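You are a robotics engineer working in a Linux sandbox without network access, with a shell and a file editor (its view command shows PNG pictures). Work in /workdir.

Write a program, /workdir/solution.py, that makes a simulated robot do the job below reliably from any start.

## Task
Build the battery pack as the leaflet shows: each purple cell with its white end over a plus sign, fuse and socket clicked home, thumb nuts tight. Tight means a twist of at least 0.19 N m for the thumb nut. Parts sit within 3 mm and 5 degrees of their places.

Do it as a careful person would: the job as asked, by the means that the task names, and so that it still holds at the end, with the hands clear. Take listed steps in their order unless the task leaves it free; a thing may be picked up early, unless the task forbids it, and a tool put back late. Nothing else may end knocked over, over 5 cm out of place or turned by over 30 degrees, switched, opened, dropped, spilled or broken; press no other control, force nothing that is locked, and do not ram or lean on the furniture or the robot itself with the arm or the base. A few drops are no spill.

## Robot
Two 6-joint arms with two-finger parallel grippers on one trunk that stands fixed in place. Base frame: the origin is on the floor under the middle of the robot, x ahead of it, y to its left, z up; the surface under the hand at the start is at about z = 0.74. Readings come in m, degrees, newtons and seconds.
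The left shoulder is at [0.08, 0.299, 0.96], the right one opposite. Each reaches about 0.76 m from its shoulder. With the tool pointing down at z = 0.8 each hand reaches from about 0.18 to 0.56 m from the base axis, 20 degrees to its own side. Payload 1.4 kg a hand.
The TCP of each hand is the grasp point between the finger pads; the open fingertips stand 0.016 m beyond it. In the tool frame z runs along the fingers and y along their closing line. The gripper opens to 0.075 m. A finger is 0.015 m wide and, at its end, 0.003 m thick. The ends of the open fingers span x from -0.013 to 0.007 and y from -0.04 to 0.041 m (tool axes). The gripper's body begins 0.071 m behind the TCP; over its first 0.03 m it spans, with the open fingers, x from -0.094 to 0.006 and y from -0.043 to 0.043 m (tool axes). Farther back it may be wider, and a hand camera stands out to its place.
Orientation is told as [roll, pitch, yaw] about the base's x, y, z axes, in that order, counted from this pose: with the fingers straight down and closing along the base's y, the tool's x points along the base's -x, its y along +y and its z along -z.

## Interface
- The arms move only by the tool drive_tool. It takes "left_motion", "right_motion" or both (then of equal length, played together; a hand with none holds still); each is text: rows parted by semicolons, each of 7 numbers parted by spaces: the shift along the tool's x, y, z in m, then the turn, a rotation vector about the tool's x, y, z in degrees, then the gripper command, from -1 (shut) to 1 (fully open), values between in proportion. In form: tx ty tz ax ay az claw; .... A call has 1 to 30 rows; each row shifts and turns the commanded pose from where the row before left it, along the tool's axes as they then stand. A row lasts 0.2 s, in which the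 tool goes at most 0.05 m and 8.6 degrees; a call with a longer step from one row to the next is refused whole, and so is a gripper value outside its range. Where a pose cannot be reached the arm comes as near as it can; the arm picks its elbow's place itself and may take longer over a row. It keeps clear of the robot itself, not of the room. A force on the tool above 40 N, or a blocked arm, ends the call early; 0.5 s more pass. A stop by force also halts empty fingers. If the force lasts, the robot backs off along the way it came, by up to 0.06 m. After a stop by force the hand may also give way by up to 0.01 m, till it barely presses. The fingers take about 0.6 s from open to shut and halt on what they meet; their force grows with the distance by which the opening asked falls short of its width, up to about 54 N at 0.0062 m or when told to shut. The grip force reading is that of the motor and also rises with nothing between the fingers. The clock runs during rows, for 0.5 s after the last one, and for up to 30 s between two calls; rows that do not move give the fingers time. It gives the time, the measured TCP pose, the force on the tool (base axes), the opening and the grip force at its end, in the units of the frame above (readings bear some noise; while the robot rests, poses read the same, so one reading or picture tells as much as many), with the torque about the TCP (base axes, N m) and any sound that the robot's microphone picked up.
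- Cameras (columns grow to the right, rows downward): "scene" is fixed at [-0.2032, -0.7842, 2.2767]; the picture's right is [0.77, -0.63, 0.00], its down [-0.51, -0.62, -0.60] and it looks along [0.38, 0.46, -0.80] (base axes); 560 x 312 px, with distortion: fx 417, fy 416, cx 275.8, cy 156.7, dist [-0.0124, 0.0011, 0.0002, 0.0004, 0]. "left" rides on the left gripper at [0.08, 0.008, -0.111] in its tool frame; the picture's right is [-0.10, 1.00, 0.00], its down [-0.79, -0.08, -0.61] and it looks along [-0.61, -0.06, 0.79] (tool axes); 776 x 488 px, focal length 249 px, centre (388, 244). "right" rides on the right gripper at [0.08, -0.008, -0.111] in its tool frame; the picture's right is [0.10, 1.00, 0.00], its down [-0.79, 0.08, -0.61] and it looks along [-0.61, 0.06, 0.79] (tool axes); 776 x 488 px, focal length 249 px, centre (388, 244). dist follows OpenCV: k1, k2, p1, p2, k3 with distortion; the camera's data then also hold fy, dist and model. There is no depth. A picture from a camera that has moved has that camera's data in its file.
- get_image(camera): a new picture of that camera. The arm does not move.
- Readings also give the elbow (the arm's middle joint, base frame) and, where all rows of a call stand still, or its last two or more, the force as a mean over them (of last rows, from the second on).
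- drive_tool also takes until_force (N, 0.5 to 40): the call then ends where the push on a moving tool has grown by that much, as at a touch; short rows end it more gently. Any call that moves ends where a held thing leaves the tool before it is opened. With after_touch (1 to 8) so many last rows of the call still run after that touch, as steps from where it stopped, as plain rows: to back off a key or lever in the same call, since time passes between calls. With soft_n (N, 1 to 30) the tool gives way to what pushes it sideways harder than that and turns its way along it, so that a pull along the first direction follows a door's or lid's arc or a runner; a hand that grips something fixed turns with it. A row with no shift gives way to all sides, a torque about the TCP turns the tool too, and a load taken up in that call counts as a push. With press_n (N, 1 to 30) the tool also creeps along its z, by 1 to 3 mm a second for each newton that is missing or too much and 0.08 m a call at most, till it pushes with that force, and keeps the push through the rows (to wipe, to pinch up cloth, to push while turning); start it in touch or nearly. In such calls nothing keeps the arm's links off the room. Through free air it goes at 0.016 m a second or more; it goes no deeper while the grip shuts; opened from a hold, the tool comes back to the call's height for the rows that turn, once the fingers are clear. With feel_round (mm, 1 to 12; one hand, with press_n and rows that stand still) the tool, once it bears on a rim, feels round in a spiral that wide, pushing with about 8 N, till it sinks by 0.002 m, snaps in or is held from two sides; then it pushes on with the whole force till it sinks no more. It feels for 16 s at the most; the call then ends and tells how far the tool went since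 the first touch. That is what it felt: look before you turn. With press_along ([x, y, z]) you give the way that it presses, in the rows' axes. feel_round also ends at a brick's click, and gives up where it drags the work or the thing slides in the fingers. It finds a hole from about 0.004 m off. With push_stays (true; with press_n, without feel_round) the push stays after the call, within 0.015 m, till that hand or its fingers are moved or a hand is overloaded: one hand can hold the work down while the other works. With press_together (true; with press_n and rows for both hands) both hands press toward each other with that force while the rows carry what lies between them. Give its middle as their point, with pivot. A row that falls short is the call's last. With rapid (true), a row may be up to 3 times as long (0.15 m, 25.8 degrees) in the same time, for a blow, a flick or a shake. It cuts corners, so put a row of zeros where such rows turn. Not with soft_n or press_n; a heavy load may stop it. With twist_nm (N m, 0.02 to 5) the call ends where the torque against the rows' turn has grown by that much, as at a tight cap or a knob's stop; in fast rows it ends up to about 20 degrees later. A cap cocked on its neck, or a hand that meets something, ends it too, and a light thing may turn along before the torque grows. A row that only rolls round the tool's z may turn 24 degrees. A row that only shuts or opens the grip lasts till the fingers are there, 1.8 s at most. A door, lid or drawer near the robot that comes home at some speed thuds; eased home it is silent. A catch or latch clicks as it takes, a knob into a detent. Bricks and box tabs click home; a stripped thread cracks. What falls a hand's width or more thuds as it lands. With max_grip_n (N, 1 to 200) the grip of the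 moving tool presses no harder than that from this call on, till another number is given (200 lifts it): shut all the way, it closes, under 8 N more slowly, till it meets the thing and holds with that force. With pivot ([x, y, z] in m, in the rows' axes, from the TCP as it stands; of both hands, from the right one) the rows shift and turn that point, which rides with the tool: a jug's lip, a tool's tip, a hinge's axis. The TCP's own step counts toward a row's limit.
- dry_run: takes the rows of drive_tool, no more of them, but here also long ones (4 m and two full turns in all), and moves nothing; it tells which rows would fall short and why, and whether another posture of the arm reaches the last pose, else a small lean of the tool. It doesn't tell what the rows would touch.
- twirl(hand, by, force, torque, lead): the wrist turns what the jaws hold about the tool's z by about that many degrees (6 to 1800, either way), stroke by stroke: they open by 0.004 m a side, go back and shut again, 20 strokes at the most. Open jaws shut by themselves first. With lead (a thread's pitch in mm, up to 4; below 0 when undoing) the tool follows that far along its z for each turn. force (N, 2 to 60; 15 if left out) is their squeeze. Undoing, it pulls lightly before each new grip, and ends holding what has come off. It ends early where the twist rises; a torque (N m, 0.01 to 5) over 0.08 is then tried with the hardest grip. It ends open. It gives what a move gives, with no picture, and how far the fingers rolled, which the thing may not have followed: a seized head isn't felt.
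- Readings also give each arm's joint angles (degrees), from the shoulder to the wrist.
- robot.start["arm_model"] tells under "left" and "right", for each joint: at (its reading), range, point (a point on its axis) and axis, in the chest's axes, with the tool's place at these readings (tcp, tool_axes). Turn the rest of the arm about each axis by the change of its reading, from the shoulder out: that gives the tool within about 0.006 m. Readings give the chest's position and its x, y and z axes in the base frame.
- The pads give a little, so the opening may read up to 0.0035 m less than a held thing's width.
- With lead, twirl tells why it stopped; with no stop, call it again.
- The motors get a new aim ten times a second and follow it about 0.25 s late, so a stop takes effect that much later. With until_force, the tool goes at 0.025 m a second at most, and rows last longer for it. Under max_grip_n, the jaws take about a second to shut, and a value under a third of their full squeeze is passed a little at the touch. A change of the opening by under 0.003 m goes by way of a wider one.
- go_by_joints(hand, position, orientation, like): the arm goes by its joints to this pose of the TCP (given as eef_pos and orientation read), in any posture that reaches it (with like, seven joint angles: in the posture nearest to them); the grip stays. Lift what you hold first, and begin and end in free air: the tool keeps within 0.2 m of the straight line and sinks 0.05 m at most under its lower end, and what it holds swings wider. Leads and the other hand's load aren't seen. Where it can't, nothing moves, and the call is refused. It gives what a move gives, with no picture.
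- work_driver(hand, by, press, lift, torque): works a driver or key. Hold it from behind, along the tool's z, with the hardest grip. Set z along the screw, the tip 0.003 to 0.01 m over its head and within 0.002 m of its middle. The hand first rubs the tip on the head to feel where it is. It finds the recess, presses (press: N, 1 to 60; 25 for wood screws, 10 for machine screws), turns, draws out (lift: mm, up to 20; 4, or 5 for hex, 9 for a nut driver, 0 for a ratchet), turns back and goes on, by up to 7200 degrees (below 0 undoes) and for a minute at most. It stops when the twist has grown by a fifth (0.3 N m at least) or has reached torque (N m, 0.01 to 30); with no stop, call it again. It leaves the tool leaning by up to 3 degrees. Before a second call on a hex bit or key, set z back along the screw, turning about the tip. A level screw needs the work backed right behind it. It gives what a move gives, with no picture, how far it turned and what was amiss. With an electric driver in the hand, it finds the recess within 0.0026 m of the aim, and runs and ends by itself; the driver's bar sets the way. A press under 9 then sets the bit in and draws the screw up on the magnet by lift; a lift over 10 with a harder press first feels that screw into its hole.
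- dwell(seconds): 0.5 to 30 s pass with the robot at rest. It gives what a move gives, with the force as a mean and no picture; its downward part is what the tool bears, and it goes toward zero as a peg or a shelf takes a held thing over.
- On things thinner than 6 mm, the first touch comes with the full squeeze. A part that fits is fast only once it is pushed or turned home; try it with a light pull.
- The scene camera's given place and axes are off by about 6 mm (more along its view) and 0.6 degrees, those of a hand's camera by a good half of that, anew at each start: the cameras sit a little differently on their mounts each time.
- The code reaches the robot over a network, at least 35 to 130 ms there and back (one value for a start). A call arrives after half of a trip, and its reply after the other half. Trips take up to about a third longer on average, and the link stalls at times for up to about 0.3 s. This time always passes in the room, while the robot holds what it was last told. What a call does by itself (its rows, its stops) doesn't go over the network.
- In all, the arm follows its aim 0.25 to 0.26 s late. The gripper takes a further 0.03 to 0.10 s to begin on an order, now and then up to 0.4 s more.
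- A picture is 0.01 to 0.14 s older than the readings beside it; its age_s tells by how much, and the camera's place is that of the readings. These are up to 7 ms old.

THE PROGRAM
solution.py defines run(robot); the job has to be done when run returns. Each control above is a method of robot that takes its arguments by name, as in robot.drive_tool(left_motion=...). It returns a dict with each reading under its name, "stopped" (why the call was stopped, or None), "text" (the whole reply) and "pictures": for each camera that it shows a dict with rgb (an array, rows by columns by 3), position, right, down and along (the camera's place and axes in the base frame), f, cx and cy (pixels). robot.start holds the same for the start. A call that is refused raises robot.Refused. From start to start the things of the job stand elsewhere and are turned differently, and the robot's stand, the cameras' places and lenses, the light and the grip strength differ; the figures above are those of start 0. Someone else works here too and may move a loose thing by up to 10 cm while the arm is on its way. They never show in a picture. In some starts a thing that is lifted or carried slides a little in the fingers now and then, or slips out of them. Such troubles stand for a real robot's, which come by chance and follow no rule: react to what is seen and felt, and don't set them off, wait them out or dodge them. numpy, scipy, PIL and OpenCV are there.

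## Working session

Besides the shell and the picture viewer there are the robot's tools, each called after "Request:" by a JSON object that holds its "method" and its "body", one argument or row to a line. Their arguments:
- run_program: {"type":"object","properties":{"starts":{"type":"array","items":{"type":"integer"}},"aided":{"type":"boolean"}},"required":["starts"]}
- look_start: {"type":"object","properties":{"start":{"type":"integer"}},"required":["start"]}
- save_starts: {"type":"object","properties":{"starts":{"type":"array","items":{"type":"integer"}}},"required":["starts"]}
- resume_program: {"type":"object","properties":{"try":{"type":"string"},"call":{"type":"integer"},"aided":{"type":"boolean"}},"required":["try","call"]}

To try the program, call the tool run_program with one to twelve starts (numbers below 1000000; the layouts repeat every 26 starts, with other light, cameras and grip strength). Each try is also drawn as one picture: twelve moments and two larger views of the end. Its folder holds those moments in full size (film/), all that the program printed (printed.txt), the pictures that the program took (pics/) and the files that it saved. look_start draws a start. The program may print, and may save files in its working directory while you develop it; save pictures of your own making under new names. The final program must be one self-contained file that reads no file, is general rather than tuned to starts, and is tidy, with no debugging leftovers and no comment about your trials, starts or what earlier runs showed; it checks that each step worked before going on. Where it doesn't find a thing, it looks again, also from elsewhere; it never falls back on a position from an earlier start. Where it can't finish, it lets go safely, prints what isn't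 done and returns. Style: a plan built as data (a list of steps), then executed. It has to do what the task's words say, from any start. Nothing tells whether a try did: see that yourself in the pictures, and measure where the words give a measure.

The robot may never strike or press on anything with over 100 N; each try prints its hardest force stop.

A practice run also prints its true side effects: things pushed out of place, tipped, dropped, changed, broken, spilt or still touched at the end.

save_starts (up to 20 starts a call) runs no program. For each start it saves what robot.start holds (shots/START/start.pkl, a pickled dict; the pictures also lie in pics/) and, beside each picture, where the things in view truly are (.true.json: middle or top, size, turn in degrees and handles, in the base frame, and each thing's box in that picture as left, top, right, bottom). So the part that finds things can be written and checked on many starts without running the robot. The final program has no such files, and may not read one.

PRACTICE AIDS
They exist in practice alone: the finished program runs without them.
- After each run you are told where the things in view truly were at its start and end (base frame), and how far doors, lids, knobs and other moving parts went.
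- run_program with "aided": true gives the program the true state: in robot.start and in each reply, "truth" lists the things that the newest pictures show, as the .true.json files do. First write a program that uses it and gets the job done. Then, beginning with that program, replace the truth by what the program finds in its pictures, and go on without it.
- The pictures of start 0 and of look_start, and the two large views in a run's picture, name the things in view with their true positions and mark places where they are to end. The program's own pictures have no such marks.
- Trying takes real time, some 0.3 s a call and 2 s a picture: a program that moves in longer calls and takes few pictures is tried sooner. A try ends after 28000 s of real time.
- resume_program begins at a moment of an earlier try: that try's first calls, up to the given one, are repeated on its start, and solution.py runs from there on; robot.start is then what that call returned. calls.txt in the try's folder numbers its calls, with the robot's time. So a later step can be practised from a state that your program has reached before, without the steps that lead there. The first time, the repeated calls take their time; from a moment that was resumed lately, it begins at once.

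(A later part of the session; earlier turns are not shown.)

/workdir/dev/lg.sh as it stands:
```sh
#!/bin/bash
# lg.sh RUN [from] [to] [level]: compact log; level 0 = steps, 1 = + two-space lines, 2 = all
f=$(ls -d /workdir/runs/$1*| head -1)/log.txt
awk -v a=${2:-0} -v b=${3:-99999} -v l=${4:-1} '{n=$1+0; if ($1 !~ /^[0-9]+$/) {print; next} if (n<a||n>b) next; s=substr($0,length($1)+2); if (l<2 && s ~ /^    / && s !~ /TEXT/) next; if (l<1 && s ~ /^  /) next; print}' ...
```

Request:
{"method": "run_program", "body": {
  "starts": [21,22,23,24,25,19],
  "aided": true
}}

```text
start 21: the program ran to its end; ended at 1882 s after 814 calls; force stops 0; side effects: none; picture: runs/036_start21/film.png
truly, at the start (base frame, m): battery cell middle [0.297, 0.298, 0.753], turned -86.0 degrees; battery cell middle [0.3, 0.256, 0.753], turned -86.0 degrees; battery cell middle [0.303, 0.214, 0.753], turned -86.0 degrees; battery cell middle [0.329, 0.167, 0.756], turned -53.0 degrees; battery cell middle [0.218, 0.293, 0.753], turned -86.0 degrees; battery cell middle [0.22, 0.251, 0.753], turned -86.0 degrees; battery cell middle [0.201, 0.204, 0.755], turned 104.0 degrees; battery cell middle [0.226, 0.167, 0.753], turned -86.0 degrees; contact plate middle [0.549, 0.247, 0.761], turned -115.0 degrees; contact plate middle [0.589, 0.229, 0.761], turned -115.0 degrees; control board middle [0.311, -0.359, 0.753], turned 68.0 degrees; hold-down bar middle [0.209, -0.329, 0.747], turned -67.0 degrees; pack lid middle [0.252, -0.051, 0.759], turned -79.0 degrees; fuse middle [0.451, -0.405, 0.762], turned -90.0 degrees; output socket middle [0.461, -0.453, 0.762], turned 174.0 degrees; thumb nut middle [0.568, -0.466, 0.747], turned -29.0 degrees
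truly, at the end (base frame, m): battery cell middle [0.297, 0.298, 0.753], turned -86.0 degrees; battery cell middle [0.3, 0.256, 0.753], turned -86.0 degrees; battery cell middle [0.303, 0.214, 0.753], turned -86.0 degrees; battery cell middle [0.329, 0.167, 0.756], turned -53.0 degrees; battery cell middle [0.218, 0.293, 0.753], turned -86.0 degrees; battery cell middle [0.22, 0.251, 0.753], turned -86.0 degrees; battery cell middle [0.201, 0.204, 0.755], turned 104.0 degrees; battery cell middle [0.226, 0.167, 0.753], turned -86.0 degrees; contact plate middle [0.436, -0.043, 0.763], turned 90.0 degrees; contact plate middle [0.455, -0.042, 0.766], turned 90.0 degrees; control board middle [0.311, -0.359, 0.753], turned 68.0 degrees; hold-down bar middle [0.209, -0.329, 0.747], turned -67.0 degrees; pack lid middle [0.419, -0.082, 0.791], turned 90.0 degrees; fuse middle [0.451, -0.405, 0.762], turned -90.0 degrees; output socket middle [0.461, -0.453, 0.762], turned 174.0 degrees; thumb nut middle [0.568, -0.466, 0.747], turned -29.0 degrees
blue plate: the left arm was stopped on its way: PRACTICE DROP
red plate: the left arm was stopped on its way: PRACTICE DROP
lid: the lid is not in the fingers
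lid: the lid does not go in
lid: the lid does not go in
lid: the lid does not go in
done

start 22: the program ran to its end; ended at 679 s after 318 calls; force stops 0; side effects: none; picture: runs/036_start22/film.png
truly, at the start (base frame, m): battery cell middle [0.446, 0.293, 0.756], turned 130.0 degrees; battery cell middle [0.423, 0.243, 0.753], turned -90.0 degrees; battery cell middle [0.423, 0.201, 0.753], turned -90.0 degrees; battery cell middle [0.339, 0.105, 0.749], turned -68.0 degrees; battery cell middle [0.296, 0.299, 0.753], turned 29.0 degrees; battery cell middle [0.343, 0.243, 0.753], turned -90.0 degrees; battery cell middle [0.343, 0.201, 0.753], turned -90.0 degrees; battery cell middle [0.343, 0.159, 0.753], turned -90.0 degrees; contact plate middle [0.619, 0.241, 0.761], turned -104.0 degrees; contact plate middle [0.662, 0.23, 0.761], turned -104.0 degrees; control board middle [0.322, -0.361, 0.758], turned -38.0 degrees; hold-down bar middle [0.359, -0.362, 0.747], turned -100.0 degrees; pack lid middle [0.374, -0.093, 0.759], turned -89.0 degrees; fuse middle [0.623, -0.457, 0.75], turned -156.0 degrees; output socket middle [0.572, -0.422, 0.762], turned -71.0 degrees; thumb nut middle [0.49, -0.316, 0.753], turned -143.0 degrees
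truly, at the end (base frame, m): battery cell middle [0.423, 0.243, 0.753], turned -90.0 degrees; battery cell middle [0.423, 0.201, 0.753], turned -90.0 degrees; battery cell middle [0.339, 0.105, 0.749], turned -68.0 degrees; battery cell middle [0.296, 0.299, 0.753], turned 29.0 degrees; battery cell middle [0.343, 0.243, 0.753], turned -90.0 degrees; battery cell middle [0.343, 0.201, 0.753], turned -90.0 degrees; battery cell middle [0.343, 0.159, 0.753], turned -90.0 degrees; contact plate middle [0.482, -0.043, 0.766], turned 90.0 degrees; contact plate middle [0.554, -0.043, 0.766], turned 90.0 degrees; control board middle [0.322, -0.361, 0.758], turned -38.0 degrees; hold-down bar middle [0.359, -0.362, 0.747], turned -100.0 degrees; pack lid middle [0.518, -0.083, 0.791], turned 90.0 degrees; fuse middle [0.623, -0.457, 0.75], turned -156.0 degrees; output socket middle [0.572, -0.422, 0.762], turned -71.0 degrees; thumb nut middle [0.49, -0.316, 0.753], turned -143.0 degrees; thumb nut middle [0.486, -0.392, 0.753], turned 109.0 degrees
blue plate: the left arm was stopped on its way: PRACTICE DROP
red plate: the left arm was stopped on its way: PRACTICE DROP
red plate: the fingers don't get round the red plate
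red plate: the fingers don't get round the red plate
done

start 23: the program ran to its end; ended at 791 s after 365 calls; force stops 0; side effects: none; picture: runs/036_start23/film.png
truly, at the start (base frame, m): battery cell middle [0.462, 0.282, 0.753], turned -75.0 degrees; battery cell middle [0.472, 0.242, 0.753], turned -75.0 degrees; battery cell middle [0.483, 0.201, 0.753], turned -75.0 degrees; battery cell middle [0.684, -0.066, 0.749], turned -161.0 degrees; battery cell middle [0.384, 0.262, 0.753], turned -75.0 degrees; battery cell middle [0.395, 0.222, 0.753], turned -75.0 degrees; battery cell middle [0.387, 0.177, 0.753], turned -75.0 degrees; battery cell middle [0.416, 0.14, 0.753], turned -75.0 degrees; contact plate middle [0.621, 0.24, 0.761], turned -96.0 degrees; contact plate middle [0.664, 0.236, 0.761], turned -96.0 degrees; control board middle [0.565, -0.489, 0.756], turned -73.0 degrees; hold-down bar middle [0.356, -0.384, 0.747], turned 67.0 degrees; pack lid middle [0.44, -0.107, 0.759], turned -90.0 degrees; fuse middle [0.544, -0.419, 0.762], turned -95.0 degrees; output socket middle [0.632, -0.453, 0.756], turned 115.0 degrees; thumb nut middle [0.475, -0.323, 0.753], turned 85.0 degrees
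truly, at the end (base frame, m): battery cell middle [0.462, 0.282, 0.753], turned -75.0 degrees; battery cell middle [0.473, 0.242, 0.753], turned -75.0 degrees; battery cell middle [0.483, 0.201, 0.753], turned -75.0 degrees; battery cell middle [0.684, -0.066, 0.749], turned -161.0 degrees; battery cell middle [0.385, 0.262, 0.753], turned -75.0 degrees; battery cell middle [0.395, 0.222, 0.753], turned -75.0 degrees; battery cell middle [0.387, 0.177, 0.753], turned -75.0 degrees; battery cell middle [0.416, 0.14, 0.753], turned -75.0 degrees; contact plate middle [0.532, -0.043, 0.766], turned 90.0 degrees; contact plate middle [0.605, -0.043, 0.766], turned -90.0 degrees; control board middle [0.565, -0.489, 0.756], turned -73.0 degrees; hold-down bar middle [0.356, -0.384, 0.747], turned 67.0 degrees; pack lid middle [0.569, -0.084, 0.791], turned 90.0 degrees; fuse middle [0.544, -0.419, 0.762], turned -95.0 degrees; output socket middle [0.632, -0.453, 0.756], turned 115.0 degrees; thumb nut middle [0.475, -0.323, 0.753], turned 85.0 degrees
blue plate: the left arm was stopped on its way: PRACTICE DROP
red plate: the left arm was stopped on its way: PRACTICE DROP
done

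start 24: the program ran to its end; ended at 787 s after 358 calls; force stops 0; side effects: none; picture: runs/036_start24/film.png
truly, at the start (base frame, m): battery cell middle [0.382, 0.286, 0.749], turned 76.0 degrees; battery cell middle [0.423, 0.193, 0.753], turned -90.0 degrees; battery cell middle [0.423, 0.151, 0.753], turned -90.0 degrees; battery cell middle [0.396, 0.037, 0.749], turned -65.0 degrees; battery cell middle [0.281, 0.255, 0.749], turned -22.0 degrees; battery cell middle [0.343, 0.193, 0.753], turned -90.0 degrees; battery cell middle [0.343, 0.151, 0.753], turned -90.0 degrees; battery cell middle [0.343, 0.109, 0.753], turned -90.0 degrees; contact plate middle [0.581, 0.185, 0.761], turned -102.0 degrees; contact plate middle [0.624, 0.176, 0.761], turned -102.0 degrees; control board middle [0.634, -0.437, 0.753], turned 112.0 degrees; hold-down bar middle [0.39, -0.495, 0.747], turned -108.0 degrees; pack lid middle [0.341, -0.171, 0.759], turned 82.0 degrees; fuse middle [0.562, -0.349, 0.752], turned -91.0 degrees; output socket middle [0.656, -0.581, 0.756], turned 159.0 degrees; thumb nut middle [0.508, -0.469, 0.753], turned -37.0 degrees
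truly, at the end (base frame, m): battery cell middle [0.423, 0.193, 0.753], turned -90.0 degrees; battery cell middle [0.423, 0.151, 0.753], turned -90.0 degrees; battery cell middle [0.396, 0.037, 0.749], turned -65.0 degrees; battery cell middle [0.281, 0.255, 0.749], turned -22.0 degrees; battery cell middle [0.343, 0.109, 0.753], turned -90.0 degrees; contact plate middle [0.482, -0.092, 0.766], turned -90.0 degrees; contact plate middle [0.553, -0.092, 0.766], turned -90.0 degrees; control board middle [0.634, -0.437, 0.753], turned 112.0 degrees; hold-down bar middle [0.39, -0.495, 0.747], turned -108.0 degrees; pack lid middle [0.518, -0.132, 0.791], turned 90.0 degrees; fuse middle [0.562, -0.349, 0.752], turned -91.0 degrees; output socket middle [0.656, -0.581, 0.756], turned 159.0 degrees; thumb nut middle [0.508, -0.469, 0.753], turned -37.0 degrees; thumb nut middle [0.539, -0.528, 0.753], turned 120.0 degrees; thumb nut middle [0.514, -0.411, 0.753], turned 118.0 degrees; thumb nut middle [0.544, -0.619, 0.747], turned -146.0 degrees
blue plate: the left arm was stopped on its way: PRACTICE DROP
red plate: the left arm was stopped on its way: PRACTICE DROP
red plate: there is no free way for the right arm
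done

start 25: the program ran to its end; ended at 590 s after 283 calls; force stops 0; side effects: none; picture: runs/036_start25/film.png
truly, at the start (base frame, m): battery cell middle [0.455, 0.212, 0.753], turned -7.0 degrees; battery cell middle [0.443, 0.14, 0.753], turned -96.0 degrees; battery cell middle [0.439, 0.099, 0.753], turned -96.0 degrees; battery cell middle [0.443, 0.019, 0.752], turned -1.0 degrees; battery cell middle [0.275, 0.177, 0.749], turned 36.0 degrees; battery cell middle [0.364, 0.149, 0.753], turned -96.0 degrees; battery cell middle [0.36, 0.107, 0.753], turned -96.0 degrees; battery cell middle [0.355, 0.065, 0.753], turned -96.0 degrees; contact plate middle [0.559, 0.119, 0.761], turned -64.0 degrees; contact plate middle [0.598, 0.139, 0.761], turned -64.0 degrees; control board middle [0.339, -0.534, 0.76], turned 65.0 degrees; hold-down bar middle [0.343, -0.453, 0.747], turned -77.0 degrees; pack lid middle [0.337, -0.153, 0.759], turned -93.0 degrees; fuse middle [0.662, -0.574, 0.744], turned -27.0 degrees; output socket middle [0.511, -0.623, 0.748], turned -165.0 degrees; thumb nut middle [0.489, -0.564, 0.753], turned -172.0 degrees
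truly, at the end (base frame, m): battery cell middle [0.455, 0.212, 0.753], turned -7.0 degrees; battery cell middle [0.443, 0.14, 0.753], turned -96.0 degrees; battery cell middle [0.439, 0.099, 0.753], turned -96.0 degrees; battery cell middle [0.443, 0.019, 0.752], turned -2.0 degrees; battery cell middle [0.275, 0.177, 0.749], turned 36.0 degrees; battery cell middle [0.364, 0.149, 0.753], turned -96.0 degrees; battery cell middle [0.36, 0.107, 0.753], turned -96.0 degrees; battery cell middle [0.355, 0.065, 0.753], turned -96.0 degrees; contact plate middle [0.482, -0.143, 0.766], turned -90.0 degrees; contact plate middle [0.555, -0.143, 0.766], turned -90.0 degrees; control board middle [0.339, -0.534, 0.76], turned 65.0 degrees; hold-down bar middle [0.343, -0.453, 0.747], turned -77.0 degrees; pack lid middle [0.519, -0.184, 0.791], turned 90.0 degrees; fuse middle [0.662, -0.574, 0.744], turned -27.0 degrees; output socket middle [0.511, -0.623, 0.748], turned -165.0 degrees; thumb nut middle [0.489, -0.564, 0.753], turned -172.0 degrees
blue plate: the left arm was stopped on its way: PRACTICE DROP
red plate: the left arm was stopped on its way: PRACTICE DROP
done

start 19: the program ran to its end; ended at 703 s after 338 calls; force stops 0; side effects: none; picture: runs/036_start19/film.png
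truly, at the start (base frame, m): battery cell middle [0.386, 0.27, 0.753], turned -94.0 degrees; battery cell middle [0.383, 0.228, 0.753], turned -94.0 degrees; battery cell middle [0.38, 0.186, 0.753], turned -94.0 degrees; battery cell middle [0.569, -0.042, 0.749], turned 70.0 degrees; battery cell middle [0.254, 0.33, 0.749], turned 73.0 degrees; battery cell middle [0.303, 0.234, 0.753], turned -94.0 degrees; battery cell middle [0.3, 0.192, 0.753], turned -94.0 degrees; battery cell middle [0.328, 0.092, 0.749], turned -112.0 degrees; contact plate middle [0.554, 0.23, 0.761], turned -91.0 degrees; contact plate middle [0.598, 0.23, 0.761], turned -91.0 degrees; control board middle [0.344, -0.366, 0.76], turned -38.0 degrees; hold-down bar middle [0.328, -0.416, 0.747], turned 100.0 degrees; pack lid middle [0.287, -0.073, 0.759], turned 94.0 degrees; fuse middle [0.483, -0.298, 0.75], turned 149.0 degrees; output socket middle [0.575, -0.479, 0.748], turned -90.0 degrees; thumb nut middle [0.618, -0.521, 0.747], turned 160.0 degrees
truly, at the end (base frame, m): battery cell middle [0.569, -0.042, 0.749], turned 70.0 degrees; battery cell middle [0.254, 0.33, 0.749], turned 73.0 degrees; battery cell middle [0.303, 0.234, 0.753], turned -94.0 degrees; contact plate middle [0.432, -0.042, 0.766], turned 90.0 degrees; contact plate middle [0.504, -0.042, 0.766], turned -90.0 degrees; control board middle [0.344, -0.366, 0.76], turned -38.0 degrees; hold-down bar middle [0.328, -0.416, 0.747], turned 100.0 degrees; pack lid middle [0.468, -0.082, 0.791], turned 90.0 degrees; fuse middle [0.483, -0.298, 0.75], turned 149.0 degrees; output socket middle [0.575, -0.479, 0.748], turned -90.0 degrees; thumb nut middle [0.618, -0.521, 0.747], turned 160.0 degrees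; thumb nut middle [0.526, -0.427, 0.753], turned 8.0 degrees; thumb nut middle [0.446, -0.3, 0.753], turned -36.0 degrees; thumb nut middle [0.418, -0.512, 0.747], turned 30.0 degrees; black test lead middle [0.308, -0.607, 0.742]; black plug middle [0.426, -0.551, 0.746], turned -90.0 degrees
blue plate: the left arm was stopped on its way: PRACTICE DROP
blue plate: the fingers don't get round the blue plate
red plate: the left arm was stopped on its way: PRACTICE DROP
red plate: the left arm was stopped on its way: stopped in row 9 (left hand): the held thing left the tool; the commanded pose is now the measured one
done
```

```bash
cd /workdir/dev; W=170 ./lg.sh 036_start21 60 9999 1 | grep -v "plan first\|line-up" | head -90
```

```text
88 H [420.6 -91.9 2 ] -0.95 [(18, 1.22, 0.75), (18, 1.15, 0.81)]
88 found 22 hou0.00 mat0.70 bar0.86 lid0.75 nut0.91 nut0.91 nut0.85 cel0.83 soc0.82 nut0.81 cel0.80 cel0.76 cel0.76 cel0.74 cel0.72 cel0.71 fus0.69 cel0.69 red0.67 boa0.6
88 marks [[0.8399999737739563, 0.9599999785423279, 0.0, 0.0, 0.9700000286102295, 0.9800000190734863, 0.0, 0.2800000011920929], [0.05000000074505806, 0.0, 0.89999997615814
88 plus [1 1 -1 -1 1 1 -1 -1]
88 ===== blue plate t 221 cpu 53
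137 match blue plate 0.00 -> [0.18, 0.17, 0.69] [140.9 271.3 -4.8 0 -1.4 -24.5]
144 match blue plate 0.69 -> [0.68] [0.5 0 0.4 0.3 1.4 0 ]
144 move blue plate [599 219 16] left w 5.20 open 19.20 skew 0 cost 0.36 joints [-12 69 27 78 -17 -76] direct
156 TEXT None | ['heard: thud']
157 DROPPED blue plate at [490 105 197] housing [421 -92 2]
157 TROUBLE the left arm was stopped on its way: PRACTICE DROP
170 match blue plate 0.00 -> [0.81] [9.1 27.2 0.4 -0.5 -0.8 -82.5]
176 match blue plate 0.81 -> [0.73] [0 0.3 -0.2 0.8 0.3 0.1]
176 move blue plate [499 132 16] left w 5.20 open 19.20 skew 0 cost 0.33 joints [-24 42 79 44 -10 -30] direct
199 inserted 5.12 4.00 [-0.3 -0.4 -0.6 -1.1 0.7 0.1]
202 seat 0.55 0.55 miss 1.62 0.39 [-0.4 0.2 0 -0.1 3.5 0.2]
202 truth (([455., -42., 26]), 90.0, 0) seat [457.7 -52 25.6]
202 ===== red plate t 425 cpu 95
208 match red plate 0.67 -> [0.71] [0.6 0.9 -0.2 -0.2 -1 0.1]
208 move red plate [559 240 21] left w 5.20 open 19.20 skew 0 cost 0.00 joints [-2 62 42 73 -2 -67] direct
218 TEXT None | ['heard: thud']
219 DROPPED red plate at [474 118 158] housing [421 -92 2]
219 TROUBLE the left arm was stopped on its way: PRACTICE DROP
232 match red plate 0.00 -> [0.74] [8.5 24.9 6.8 -7.6 -1.2 106.4]
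238 match red plate 0.74 -> [0.74] [-0.6 0.4 0.2 0.6 0.1 0.2]
238 move red plate [482 143 24] left w 5.20 open 19.20 skew 0 cost 0.87 joints [-19 42 78 46 -6 -37] direct
258 inserted 2.89 2.00 [-0.6 -1.7 0.4 -0.3 -0.4 -0.1]
261 seat 0.55 0.62 miss 2.03 0.93 [-0.6 -0.3 0.7 0.1 4 -0.2]
267 seat 0.75 0.75 miss 0.22 0.33 [-0.1 -0.2 0.3 0 0 0 ]
267 truth (([382., -43., 26]), 90.0, 0) seat [384.9 -50.8 25.6]
267 ===== lid t 531 cpu 106
267 move lid [254 -57 19] right w 16.50 open 30.50 skew 0.00 cost 0.00 joints [54 31 102 50 -1 -49] direct
306 inserted 32.76 0.00 [-47.4 10.3 13.8 3.4 10.8 7.2]
336 TROUBLE the lid is not in the fingers
346 move lid [275 -90 18] left w 16.50 open 30.50 skew 0.00 cost 1.07 joints [-63 43 78 43 4 23] direct
441 inserted 29.56 3.71 [-63.1 11.5 13.9 2.4 13.9 -0.3]
446 inserted 24.09 3.71 [-64.4 10.4 11.6 1.1 14.5 0 ]
447 TROUBLE the lid does not go in
454 move lid [285 -65 18] right w 16.50 open 30.50 skew 0.00 cost 1.42 joints [45 27 107 37 -11 -40] direct
491 inserted 37.62 0.00 [-48 14.2 15.2 4.9 10.4 6.6]
496 inserted 30.96 0.00 [-50 10.3 9.1 4.4 11.2 6.7]
527 inserted 37.63 0.00 [-46.4 10.5 13.5 5.7 10 6.5]
558 TROUBLE the lid does not go in
568 move lid [285 -105 18] right w 16.50 open 30.50 skew 0.00 cost 1.54 joints [17 23 127 27 -23 103] direct
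596 inserted 18.16 0.00 [-75.8 -6.2 -1.2 -1.6 18.3 -0.5]
601 inserted 12.66 0.00 [-75.8 -7.1 -7.1 -2.3 16.6 -0.5]
606 inserted 15.15 0.00 [-74.8 -4.7 -2.3 -1.1 17.5 -0.6]
611 inserted 15.18 0.00 [-75.2 -6.6 -3.5 -1.6 17.5 -0.4]
632 inserted 19.44 0.00 [-75.1 -6.5 -0.8 -1.8 18.5 -0.6]
637 inserted 16.37 0.00 [-74.8 -6.4 -2.6 -1.6 17.7 -0.5]
642 inserted 16.61 0.00 [-74.4 -5.1 -1.2 -1.1 18 -0.5]
647 inserted 18.25 0.00 [-74.2 -6.3 -1 -1.6 18.1 -0.5]
668 inserted 19.31 0.00 [-74.7 -6.3 0.3 -1.4 18.5 -0.5]
673 inserted 18.35 0.00 [-74.2 -7.2 -1.3 -1.8 18 -0.5]
678 inserted 17.23 0.00 [-74.5 -6.9 -2.2 -1.7 18 -0.5]
683 inserted 18.07 0.00 [-74.2 -6.3 -0.6 -1.4 18.1 -0.5]
684 TROUBLE the lid does not go in
685 PUT AWAY Traceback (most recent call last):
 File "/workdir/dev/src/l_job.py", line 180, in persist
 action()
 ~~~~~~^^
 File "/workdir/dev/src/l_job.py", line 219, in action
 self.insert(seat)
 ~~~~~~~~~~~^^^^^^
 File "/workdir/dev/src/k_handle.py", line 454, in insert
 raise Trouble("the %s does not go in" % seat.name)
d_hand.Trouble: the lid does not go in

During handling of the above exception, another exception occurred:

Traceback (most recent call last):
 File "/workdir/dev/src/l_job.py", line 166, in recover
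 self.put_away()
 ~~~~~~~~~~~~~^^
 File "/workdir/dev/src/k_handle.py", line 326, in put_away
 self.hover(arm, shift(z=HOVER) @ at @ load.grasp)
 ~~~~~~~~~~^^^^^^^^^^^^^^^^^^^^^^^^^^^^^^^^^^^^^^^
 File "/workdir/dev/src/k_handle.py", line 216, in hover
 self.go(arm, above, 0, self.load.points, [self.load.thing])
 ~~~~~~~^^^^^^^^^^^^^^^^^^^^^^^^^^^^^^^^^^^^^^^^^^^^^^^^^^^^
 File "/workdir/dev/src/i_survey.py", line 46, in go
 if not arm.follow(self.scene.way(arm, joints, points, skip), 36):
 ~~~~~~~~~~~~~~^^^^^^^^^^^^^^^^^^^^^^^^^^^
 File "/workdir/dev/src/g_scene.py", line 179, in way
 raise Blocked("there is no free way for the %s arm" % arm.side)
d_hand.Blocked: there is no free way for the right arm

686 stop r17r: touch
699 match lid 0.00 -> [0.61] [-8.9 -1.5 7.8 -12.5 -1.4 178.2]
705 match lid 0.61 -> [0.72] [0.9 -0.7 0.6 -0.6 -4 -0.4]
```

```bash
cd /workdir/dev; for s in 22 23 24 25 19; do echo "=== $s"; W=150 ./lg.sh 036_start$s 80 9999 2 | grep -E "=====|DROPP|TROUBLE|perch|  ?move|pinch|end [0-9]|wiggle|inserted| truth|match" | sed 's/joints.*\] \(\[\|direct\)/\1/' ; done | cut -c1-130
```

```text
=== 22
88 ===== blue plate t 199 cpu 44
94 match blue plate 0.64 -> [0.9] [-0.3 2.4 0.8 -0.2 -1.6 0.1]
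94 move blue plate [672 219 22] left w 5.20 open 19.20 skew 21 cost 7.00 direct
101 pinch 7.70
102 pinch 4.50 [0.2 -0.3 -2.1]
107 DROPPED blue plate at [567 67 110] housing [521 -94 2]
107 TROUBLE the left arm was stopped on its way: PRACTICE DROP
120 match blue plate 0.00 -> [0.17, 0.24, 0.85] [4 22.2 0.3 0 0 79 ]
126 match blue plate 0.85 -> [0.81] [-1.8 -1.1 -0.8 0 0 -0.1]
126 move blue plate [569 88 16] left w 5.20 open 19.20 skew 0 cost 0.49 direct
152 inserted 1.46 2.54 [0.7 2.7 -1.4 0.2 0.1 0 ]
156 truth (([554., -44., 26]), 90.0, 0) seat [558.7 -54.5 25.6]
156 ===== red plate t 316 cpu 65
162 match red plate 0.74 -> [0.84] [0.5 -0.5 0.2 0 -0.4 0.6]
162 move red plate [631 228 21] left w 5.20 open 19.20 skew 7 cost 1.64 direct
169 pinch 5.00
170 pinch 5.00 [-2.1 -0.2 -1.9]
175 DROPPED red plate at [510 -22 98] housing [521 -94 2]
175 TROUBLE the left arm was stopped on its way: PRACTICE DROP
188 match red plate 0.00 -> [0.22, 0.25, 0.74] [-42.3 -1.8 17 -60.4 -78 -71.4]
194 match red plate 0.74 -> [0.71] [-2 -1.5 -1.4 1.2 0.5 0 ]
194 move red plate [465 -25 32] left w 5.20 open 19.20 skew 28 cost 14.38 direct
203 TROUBLE the fingers don't get round the red plate
211 match red plate 0.71 -> [0.61] [-4.9 -2.8 0.6 0.1 0.1 -1.6]
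211 move red plate [460 -28 32] left w 5.20 open 19.20 skew 28 cost 15.92 direct
218 TROUBLE the fingers don't get round the red plate
226 match red plate 0.61 -> [0.63] [-1.8 -2.9 -0.8 0.5 0 -1.8]
226 move red plate [458 -31 31] left w 5.20 open 19.20 skew 35 cost 22.20 direct
233 pinch 7.30
234 pinch 4.90 [1 -1.8 -1.5]
246 wiggle 2.16 [-3.2 3.6 0.1]
254 inserted 7.42 2.00 [-0.2 2.5 2.7 1.7 0 0.1]
264 match red plate 0.51 -> [0.51, 0.57] [-0.2 -0.7 -4.6 -1.4 2.8 0.4]
264 truth (([482., -43., 26]), 90.0, 0) seat [485.9 -52.8 25.6]
264 ===== lid t 511 cpu 94
270 match lid 0.67 -> [0.63] [-0.2 0.5 -0.4 0.4 0.3 0.1]
270 move lid [376 -100 20] right w 16.50 open 30.50 skew 0.00 cost 0.03 direct
288 inserted 8.71 0.00 [-0.5 0.4 7.9 -0.2 -0.2 0 ]
294 end 0 [0.4 2.1 -1.8] [-1.8 -0.3 10.2]
301 end 0 [0.5 -1.1 -4.7] [-5.3 2.3 8.2]
308 end 0 [0 2.2 -2.1] [-3.1 -2.4 10.8]
315 end 0 [-0.2 -0.4 -4.1] [0.3 0.3 9.8]
316 truth (([518., -83., 51]), 90.0, 0) seat [521.4 -94.1 51 ]
318 ===== end t 587 cpu 100
=== 23
87 ===== blue plate t 199 cpu 48
93 match blue plate 0.56 -> [0.85] [-0.4 0.4 1.1 -0.2 -1.9 -0.2]
93 move blue plate [666 240 22] left w 5.20 open 19.20 skew 21 cost 6.77 [360 -50 16]
100 pinch 4.30
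101 pinch 5.00 [4.8 -0.5 -1.1]
106 DROPPED blue plate at [357 -49 107] housing [570 -80 2]
106 TROUBLE the left arm was stopped on its way: PRACTICE DROP
119 match blue plate 0.00 -> [0.71] [3.1 8.8 -12.7 118.9 15.3 -118.9]
125 match blue plate 0.71 -> [0.7] [0.4 0.6 -0.1 -0.8 1.3 0.1]
125 perch 15.67 [14.4, 13.8, 14.4, 14.8, 17.8, 17.6, 14.4, 19.4]
125 move blue plate [360 -39 4] right w 32.00 open 46.00 skew 0 cost 1.83 [546 -175 34]
140 move blue plate [546 -175 34] left w 5.20 open 19.20 skew -28 cost 13.26 [370 -100 16]
149 pinch 5.00
150 pinch 5.00 [2 -1.2 -2.5]
158 move blue plate [370 -100 16] right w 5.20 open 19.20 skew 0 cost 1.25 direct
179 inserted 2.36 2.54 [0.4 0.6 -0.2 0 -0.5 0.2]
189 truth (([605., -42., 26]), -90.0, 0) seat [606.7 -39.8 25.6]
189 ===== red plate t 373 cpu 67
196 match red plate 0.64 -> [0.85] [6.8 -0.4 0.2 -0.2 -1.9 0.2]
196 move red plate [629 244 21] left w 5.20 open 19.20 skew -14 cost 3.73 direct
203 pinch 5.10
204 pinch 5.00 [-0.3 0.5 -2 ]
209 DROPPED red plate at [596 67 110] housing [570 -80 2]
209 TROUBLE the left arm was stopped on its way: PRACTICE DROP
222 match red plate 0.00 -> [0.21, 0.25, 0.79] [-1.6 63 -11.3 -63 69 67.6]
228 match red plate 0.79 -> [0.68] [-0.7 0.9 -0.3 0.1 0.2 0 ]
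228 perch 21.76 [14.4, 13.8, 14.4, 14.8, 17.8, 17.6, 14.4, 19.4]
228 move red plate [594 131 5] left w 32.00 open 41.00 skew 0 cost 3.27 [546 -175 34]
244 move red plate [546 -175 34] left w 5.20 open 19.20 skew -28 cost 13.52 direct
251 pinch 5.20
252 pinch 5.10 [3.2 -1.4 -2.8]
267 wiggle -3.03 [1 -0.4 0.9]
269 inserted 10.41 4.54 [-1.2 -3.4 3.9 -1.3 0.3 -0.1]
272 wiggle -1.17 [2.4 -2.1 5.3]
274 inserted 8.43 4.54 [-1.4 -3 2.8 -0.7 0.1 0 ]
291 wiggle -12.71 [-3.6 1.4 -1.5]
297 wiggle 0.64 [-3.1 1.7 17.5]
313 inserted 3.68 2.54 [-1.7 -1.5 0.5 -0.4 0.1 -0.1]
323 truth (([532., -42., 26]), 90.0, 0) seat [533.9 -40 25.6]
323 ===== lid t 627 cpu 101
329 match lid 0.70 -> [0.65] [-0.3 2 0.4 0.7 0.9 0.2]
329 move lid [442 -104 21] right w 16.50 open 30.50 skew 0.00 cost 0.10 direct
348 inserted 10.80 0.00 [-0.2 0 9.8 0.3 0.1 0.2]
355 end 0 [-0.5 -1 -2.3] [-4.1 4.1 9.1]
362 end 0 [0 -1.1 -4.1] [1.2 -1.7 11.7]
363 truth (([569., -84., 51]), 90.0, 0) seat [570.5 -80.4 51 ]
365 ===== end t 686 cpu 104
=== 24
87 ===== blue plate t 229 cpu 61
93 match blue plate 0.69 -> [0.91] [0.6 0.8 0.2 -0.1 -0.6 0.1]
93 move blue plate [624 192 21] left w 5.20 open 19.20 skew 14 cost 3.86 [435 -50 16]
100 pinch 5.20
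101 pinch 4.80 [1.9 -0.6 -2.6]
106 DROPPED blue plate at [547 71 99] housing [524 -121 2]
106 TROUBLE the left arm was stopped on its way: PRACTICE DROP
119 match blue plate 0.00 -> [0.12, 0.18, 0.51, 0.44, 0.25, 0.21, 0.22, 0.06, 0.08, 0.08] [44.5 34.6 -0.1 -70.2 -1 160.8]
125 match blue plate 0.51 -> [0.62] [-1 0.2 0 0.5 0.8 0.6]
125 move blue plate [590 106 17] right w 5.20 open 19.20 skew 0 cost 1.36 direct
151 inserted 2.80 2.28 [0.4 0 0.4 -0.1 -0.1 -0.1]
161 truth (([554., -92., 26]), -90.0, 0) seat [559.7 -79.7 25.6]
161 ===== red plate t 375 cpu 90
168 match red plate 0.67 -> [0.77] [-1.9 -0.6 -0.3 -2.4 -12.2 -0.1]
168 move red plate [578 200 20] left w 5.20 open 19.20 skew 0 cost 0.55 direct
179 DROPPED red plate at [514 -19 107] housing [524 -121 2]
179 TROUBLE the left arm was stopped on its way: PRACTICE DROP
193 match red plate 0.00 -> [0.23, 0.13, 0.56] [78.4 -1.2 15.6 66.1 72.5 -95.5]
199 match red plate 0.56 -> [0.6] [1 0.9 1.2 -0.2 0.1 -0.1]
199 move red plate [594 -19 33] right w 5.20 open 19.20 skew -14 cost 6.45 direct
206 pinch 5.10
207 pinch 5.10 [2.1 0.9 -2.7]
209 TROUBLE there is no free way for the right arm
223 match red plate 0.00 -> [0.3, 0.1, 0.67] [4.9 3.1 27.4 82.3 56.2 -73.5]
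229 match red plate 0.67 -> [0.48, 0.22, 0.22, 0.41, 0.22, 0.26, 0.5, 0.34, 0.21, 0.27] [10.9 5.5 10.9 1.9 -2.1 -0.2]
278 match red plate 0.50 -> [0.37, 0.14, 0.71] [-9.7 -5.4 -11.4 -1.5 1.6 0.1]
285 match red plate 0.71 -> [0.61] [-0.7 0 0.5 -1.1 0.8 0.1]
285 move red plate [546 -52 43] right w 5.20 open 19.20 skew -28 cost 13.84 direct
292 pinch 6.60
293 pinch 4.90 [1 -0.2 -1.3]
310 inserted 3.61 2.00 [0.3 -0.9 0.7 -0.6 0 0.3]
319 truth (([481., -92., 26]), -90.0, 0) seat [486.9 -81.3 25.6]
319 ===== lid t 686 cpu 178
319 move lid [347 -163 19] right w 16.50 open 30.50 skew 0.00 cost 0.00 direct
338 inserted 18.06 0.00 [-2.4 -1.8 11.3 -2.4 -0.2 -0.2]
341 wiggle -4.23 [-4.4 -4 -0.6]
343 inserted 3.02 0.00 [-0.4 -0.6 1.5 0.4 -0.5 0.2]
349 end 0 [-1.3 0.6 -3.2] [-3.5 -1.7 9.7]
355 end 0 [1.1 -2.2 -2 ] [-5.3 -2.7 6.4]
356 truth (([518., -132., 51]), 90.0, 0) seat [524.2 -121 51 ]
358 ===== end t 752 cpu 182
=== 25
87 ===== blue plate t 196 cpu 46
93 match blue plate 0.65 -> [0.85] [-0.3 1.7 0 0.2 -0.5 0 ]
93 move blue plate [604 138 21] left w 5.20 open 19.20 skew 0 cost 0.25 [275 25 16]
104 DROPPED blue plate at [524 60 91] housing [522 -186 2]
104 TROUBLE the left arm was stopped on its way: PRACTICE DROP
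117 match blue plate 0.00 -> [0.12, 0.12, 0.8] [17.2 17.1 0.3 0 -1.5 19.2]
123 match blue plate 0.80 -> [0.67] [-1.2 0.3 -0.7 -0.3 1.5 -0.1]
123 move blue plate [540 77 16] right w 5.20 open 19.20 skew -14 cost 4.50 direct
131 pinch 4.50
132 pinch 4.50 [4.9 2.2 -0.3]
150 inserted 1.33 2.28 [1.2 0.9 -1 -0.1 0.4 0.1]
160 truth (([555., -142., 26]), -90.0, 0) seat [558.9 -146.2 25.6]
160 ===== red plate t 320 cpu 66
167 match red plate 0.70 -> [0.84] [-0.8 -0.3 0.4 0 -0.2 -0.3]
167 move red plate [564 117 21] left w 5.20 open 19.20 skew 0 cost 0.47 direct
180 DROPPED red plate at [502 -138 83] housing [522 -186 2]
180 TROUBLE the left arm was stopped on its way: PRACTICE DROP
194 match red plate 0.00 -> [0.14, 0.11, 0.75] [24.9 33.9 33.8 11.1 -1 6.1]
200 match red plate 0.75 -> [0.7] [0 0 0.2 0.4 -0.7 0 ]
200 move red plate [527 -104 50] right w 5.20 open 19.20 skew 0 cost 0.50 direct
220 inserted 2.36 2.00 [0.2 0.8 0.1 -0.2 -0.2 0.1]
229 truth (([481., -142., 26]), -90.0, 0) seat [486.1 -145.9 25.6]
229 ===== lid t 430 cpu 83
235 match lid 0.75 -> [0.77] [1.8 0.3 1.6 0 0.6 0.1]
235 move lid [342 -156 19] right w 16.50 open 30.50 skew 0.00 cost 0.00 direct
255 wiggle -3.41 [-3.7 -0.9 1.5]
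258 inserted 20.50 0.00 [0.8 2.3 12.7 2.6 -1 -0.5]
261 wiggle 1.80 [-1.8 -0.4 7.6]
263 inserted 19.88 0.00 [1.9 2.3 12.8 2.2 -1.2 -0.8]
266 wiggle -3.44 [-4.6 0.6 0.2]
268 inserted 7.42 0.00 [0.3 -0.2 2.7 -1.5 0.6 0.5]
274 end 0 [-0.2 -1.1 -2.2] [0.3 -0.7 10.6]
280 end 0 [-2.1 0.9 -3.6] [-1.9 -0.9 9.6]
281 truth (([519., -184., 51]), 90.0, 0) seat [522.3 -186.5 51 ]
283 ===== end t 543 cpu 90
=== 19
87 ===== blue plate t 182 cpu 41
93 match blue plate 0.63 -> [0.86] [-1.2 0.4 0.1 0.2 -0.2 0 ]
93 move blue plate [598 237 21] left w 5.20 open 19.20 skew 7 cost 1.46 direct
102 pinch 4.90
103 pinch 4.90 [0.7 0.1 -1.3]
108 DROPPED blue plate at [571 100 99] housing [471 -79 2]
108 TROUBLE the left arm was stopped on its way: PRACTICE DROP
121 match blue plate 0.00 -> [0.12, 0.09, 0.64] [2.6 58 -4.6 -101.2 -3 145 ]
127 match blue plate 0.64 -> [0.63] [-0.3 -0.4 0.5 0 0.4 0 ]
127 move blue plate [573 158 12] right w 5.20 open 14.20 skew -14 cost 8.13 direct
135 TROUBLE the fingers don't get round the blue plate
143 match blue plate 0.63 -> [0.56] [0.7 -1.5 -0.2 0.1 -0.5 0.4]
143 move blue plate [574 156 13] right w 5.20 open 14.20 skew -14 cost 9.71 direct
151 pinch 4.70
152 pinch 4.70 [2.3 3.1 -3.2]
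169 inserted 2.16 0.00 [1 -0.8 1.6 0.3 0.8 -0.2]
178 truth (([504., -42., 26]), -90.0, 0) seat [507.4 -38.2 25.6]
178 ===== red plate t 333 cpu 66
186 match red plate 0.73 -> [0.61] [-11.7 -0.8 0.4 0 10.8 -0.9]
186 move red plate [544 237 21] left w 5.20 open 19.20 skew 7 cost 1.29 direct
193 pinch 4.90
194 pinch 4.90 [0.1 -0.1 -2.4]
199 DROPPED red plate at [492 33 98] housing [471 -79 2]
199 TROUBLE the left arm was stopped on its way: PRACTICE DROP
212 match red plate 0.00 -> [0.72] [59.9 79.2 -13.6 98.7 41.6 -100.4]
218 match red plate 0.72 -> [0.77] [-1.4 1 -0.9 -0.2 0.3 -0.1]
218 perch 17.95 [14.1, 12.8, 14.1, 14.0, 13.7, 14.1, 13.7, 15.7]
218 move red plate [550 113 3] left w 32.00 open 46.00 skew 0 cost 1.48 [447 -174 34]
227 TROUBLE the left arm was stopped on its way: stop r9l: the held thing left the tool
240 match red plate 0.00 -> [0.79] [-2.8 53.5 -10.2 104 39.4 -104.1]
246 match red plate 0.79 -> [0.78] [0.3 0.9 -1.2 -0.1 0.2 0.1]
246 perch 19.10 [14.1, 12.8, 14.1, 14.0, 13.7, 14.1, 13.7, 15.7]
246 move red plate [550 121 5] left w 32.00 open 41.00 skew 0 cost 3.57 [447 -174 34]
262 move red plate [447 -174 34] right w 5.20 open 19.20 skew -28 cost 13.14 direct
270 pinch 6.00
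271 pinch 5.00 [0.2 -0.4 -2 ]
286 inserted 1.90 2.00 [-0.9 -0.8 -0.9 -0.5 -0.7 0.3]
295 truth (([431., -42., 26]), 90.0, 0) seat [434.6 -38.8 25.6]
295 ===== lid t 518 cpu 92
301 match lid 0.73 -> [0.72] [1.2 1.7 0.3 0.3 0.3 0.1]
301 move lid [290 -69 19] right w 16.50 open 30.50 skew 0.00 cost 0.00 direct
318 wiggle -2.38 [-2.7 -2.4 -2.8]
321 inserted 1.45 0.00 [1 -1.2 0.3 0.4 -0.2 0.3]
327 end 0 [-1 0.4 -4 ] [0.6 -2.2 14.6]
334 end 0 [-0.5 1.6 -3.9] [-1.8 -1.2 10.2]
335 truth (([468., -82., 51]), 90.0, 0) seat [471.4 -79 51 ]
338 ===== end t 583 cpu 97
```

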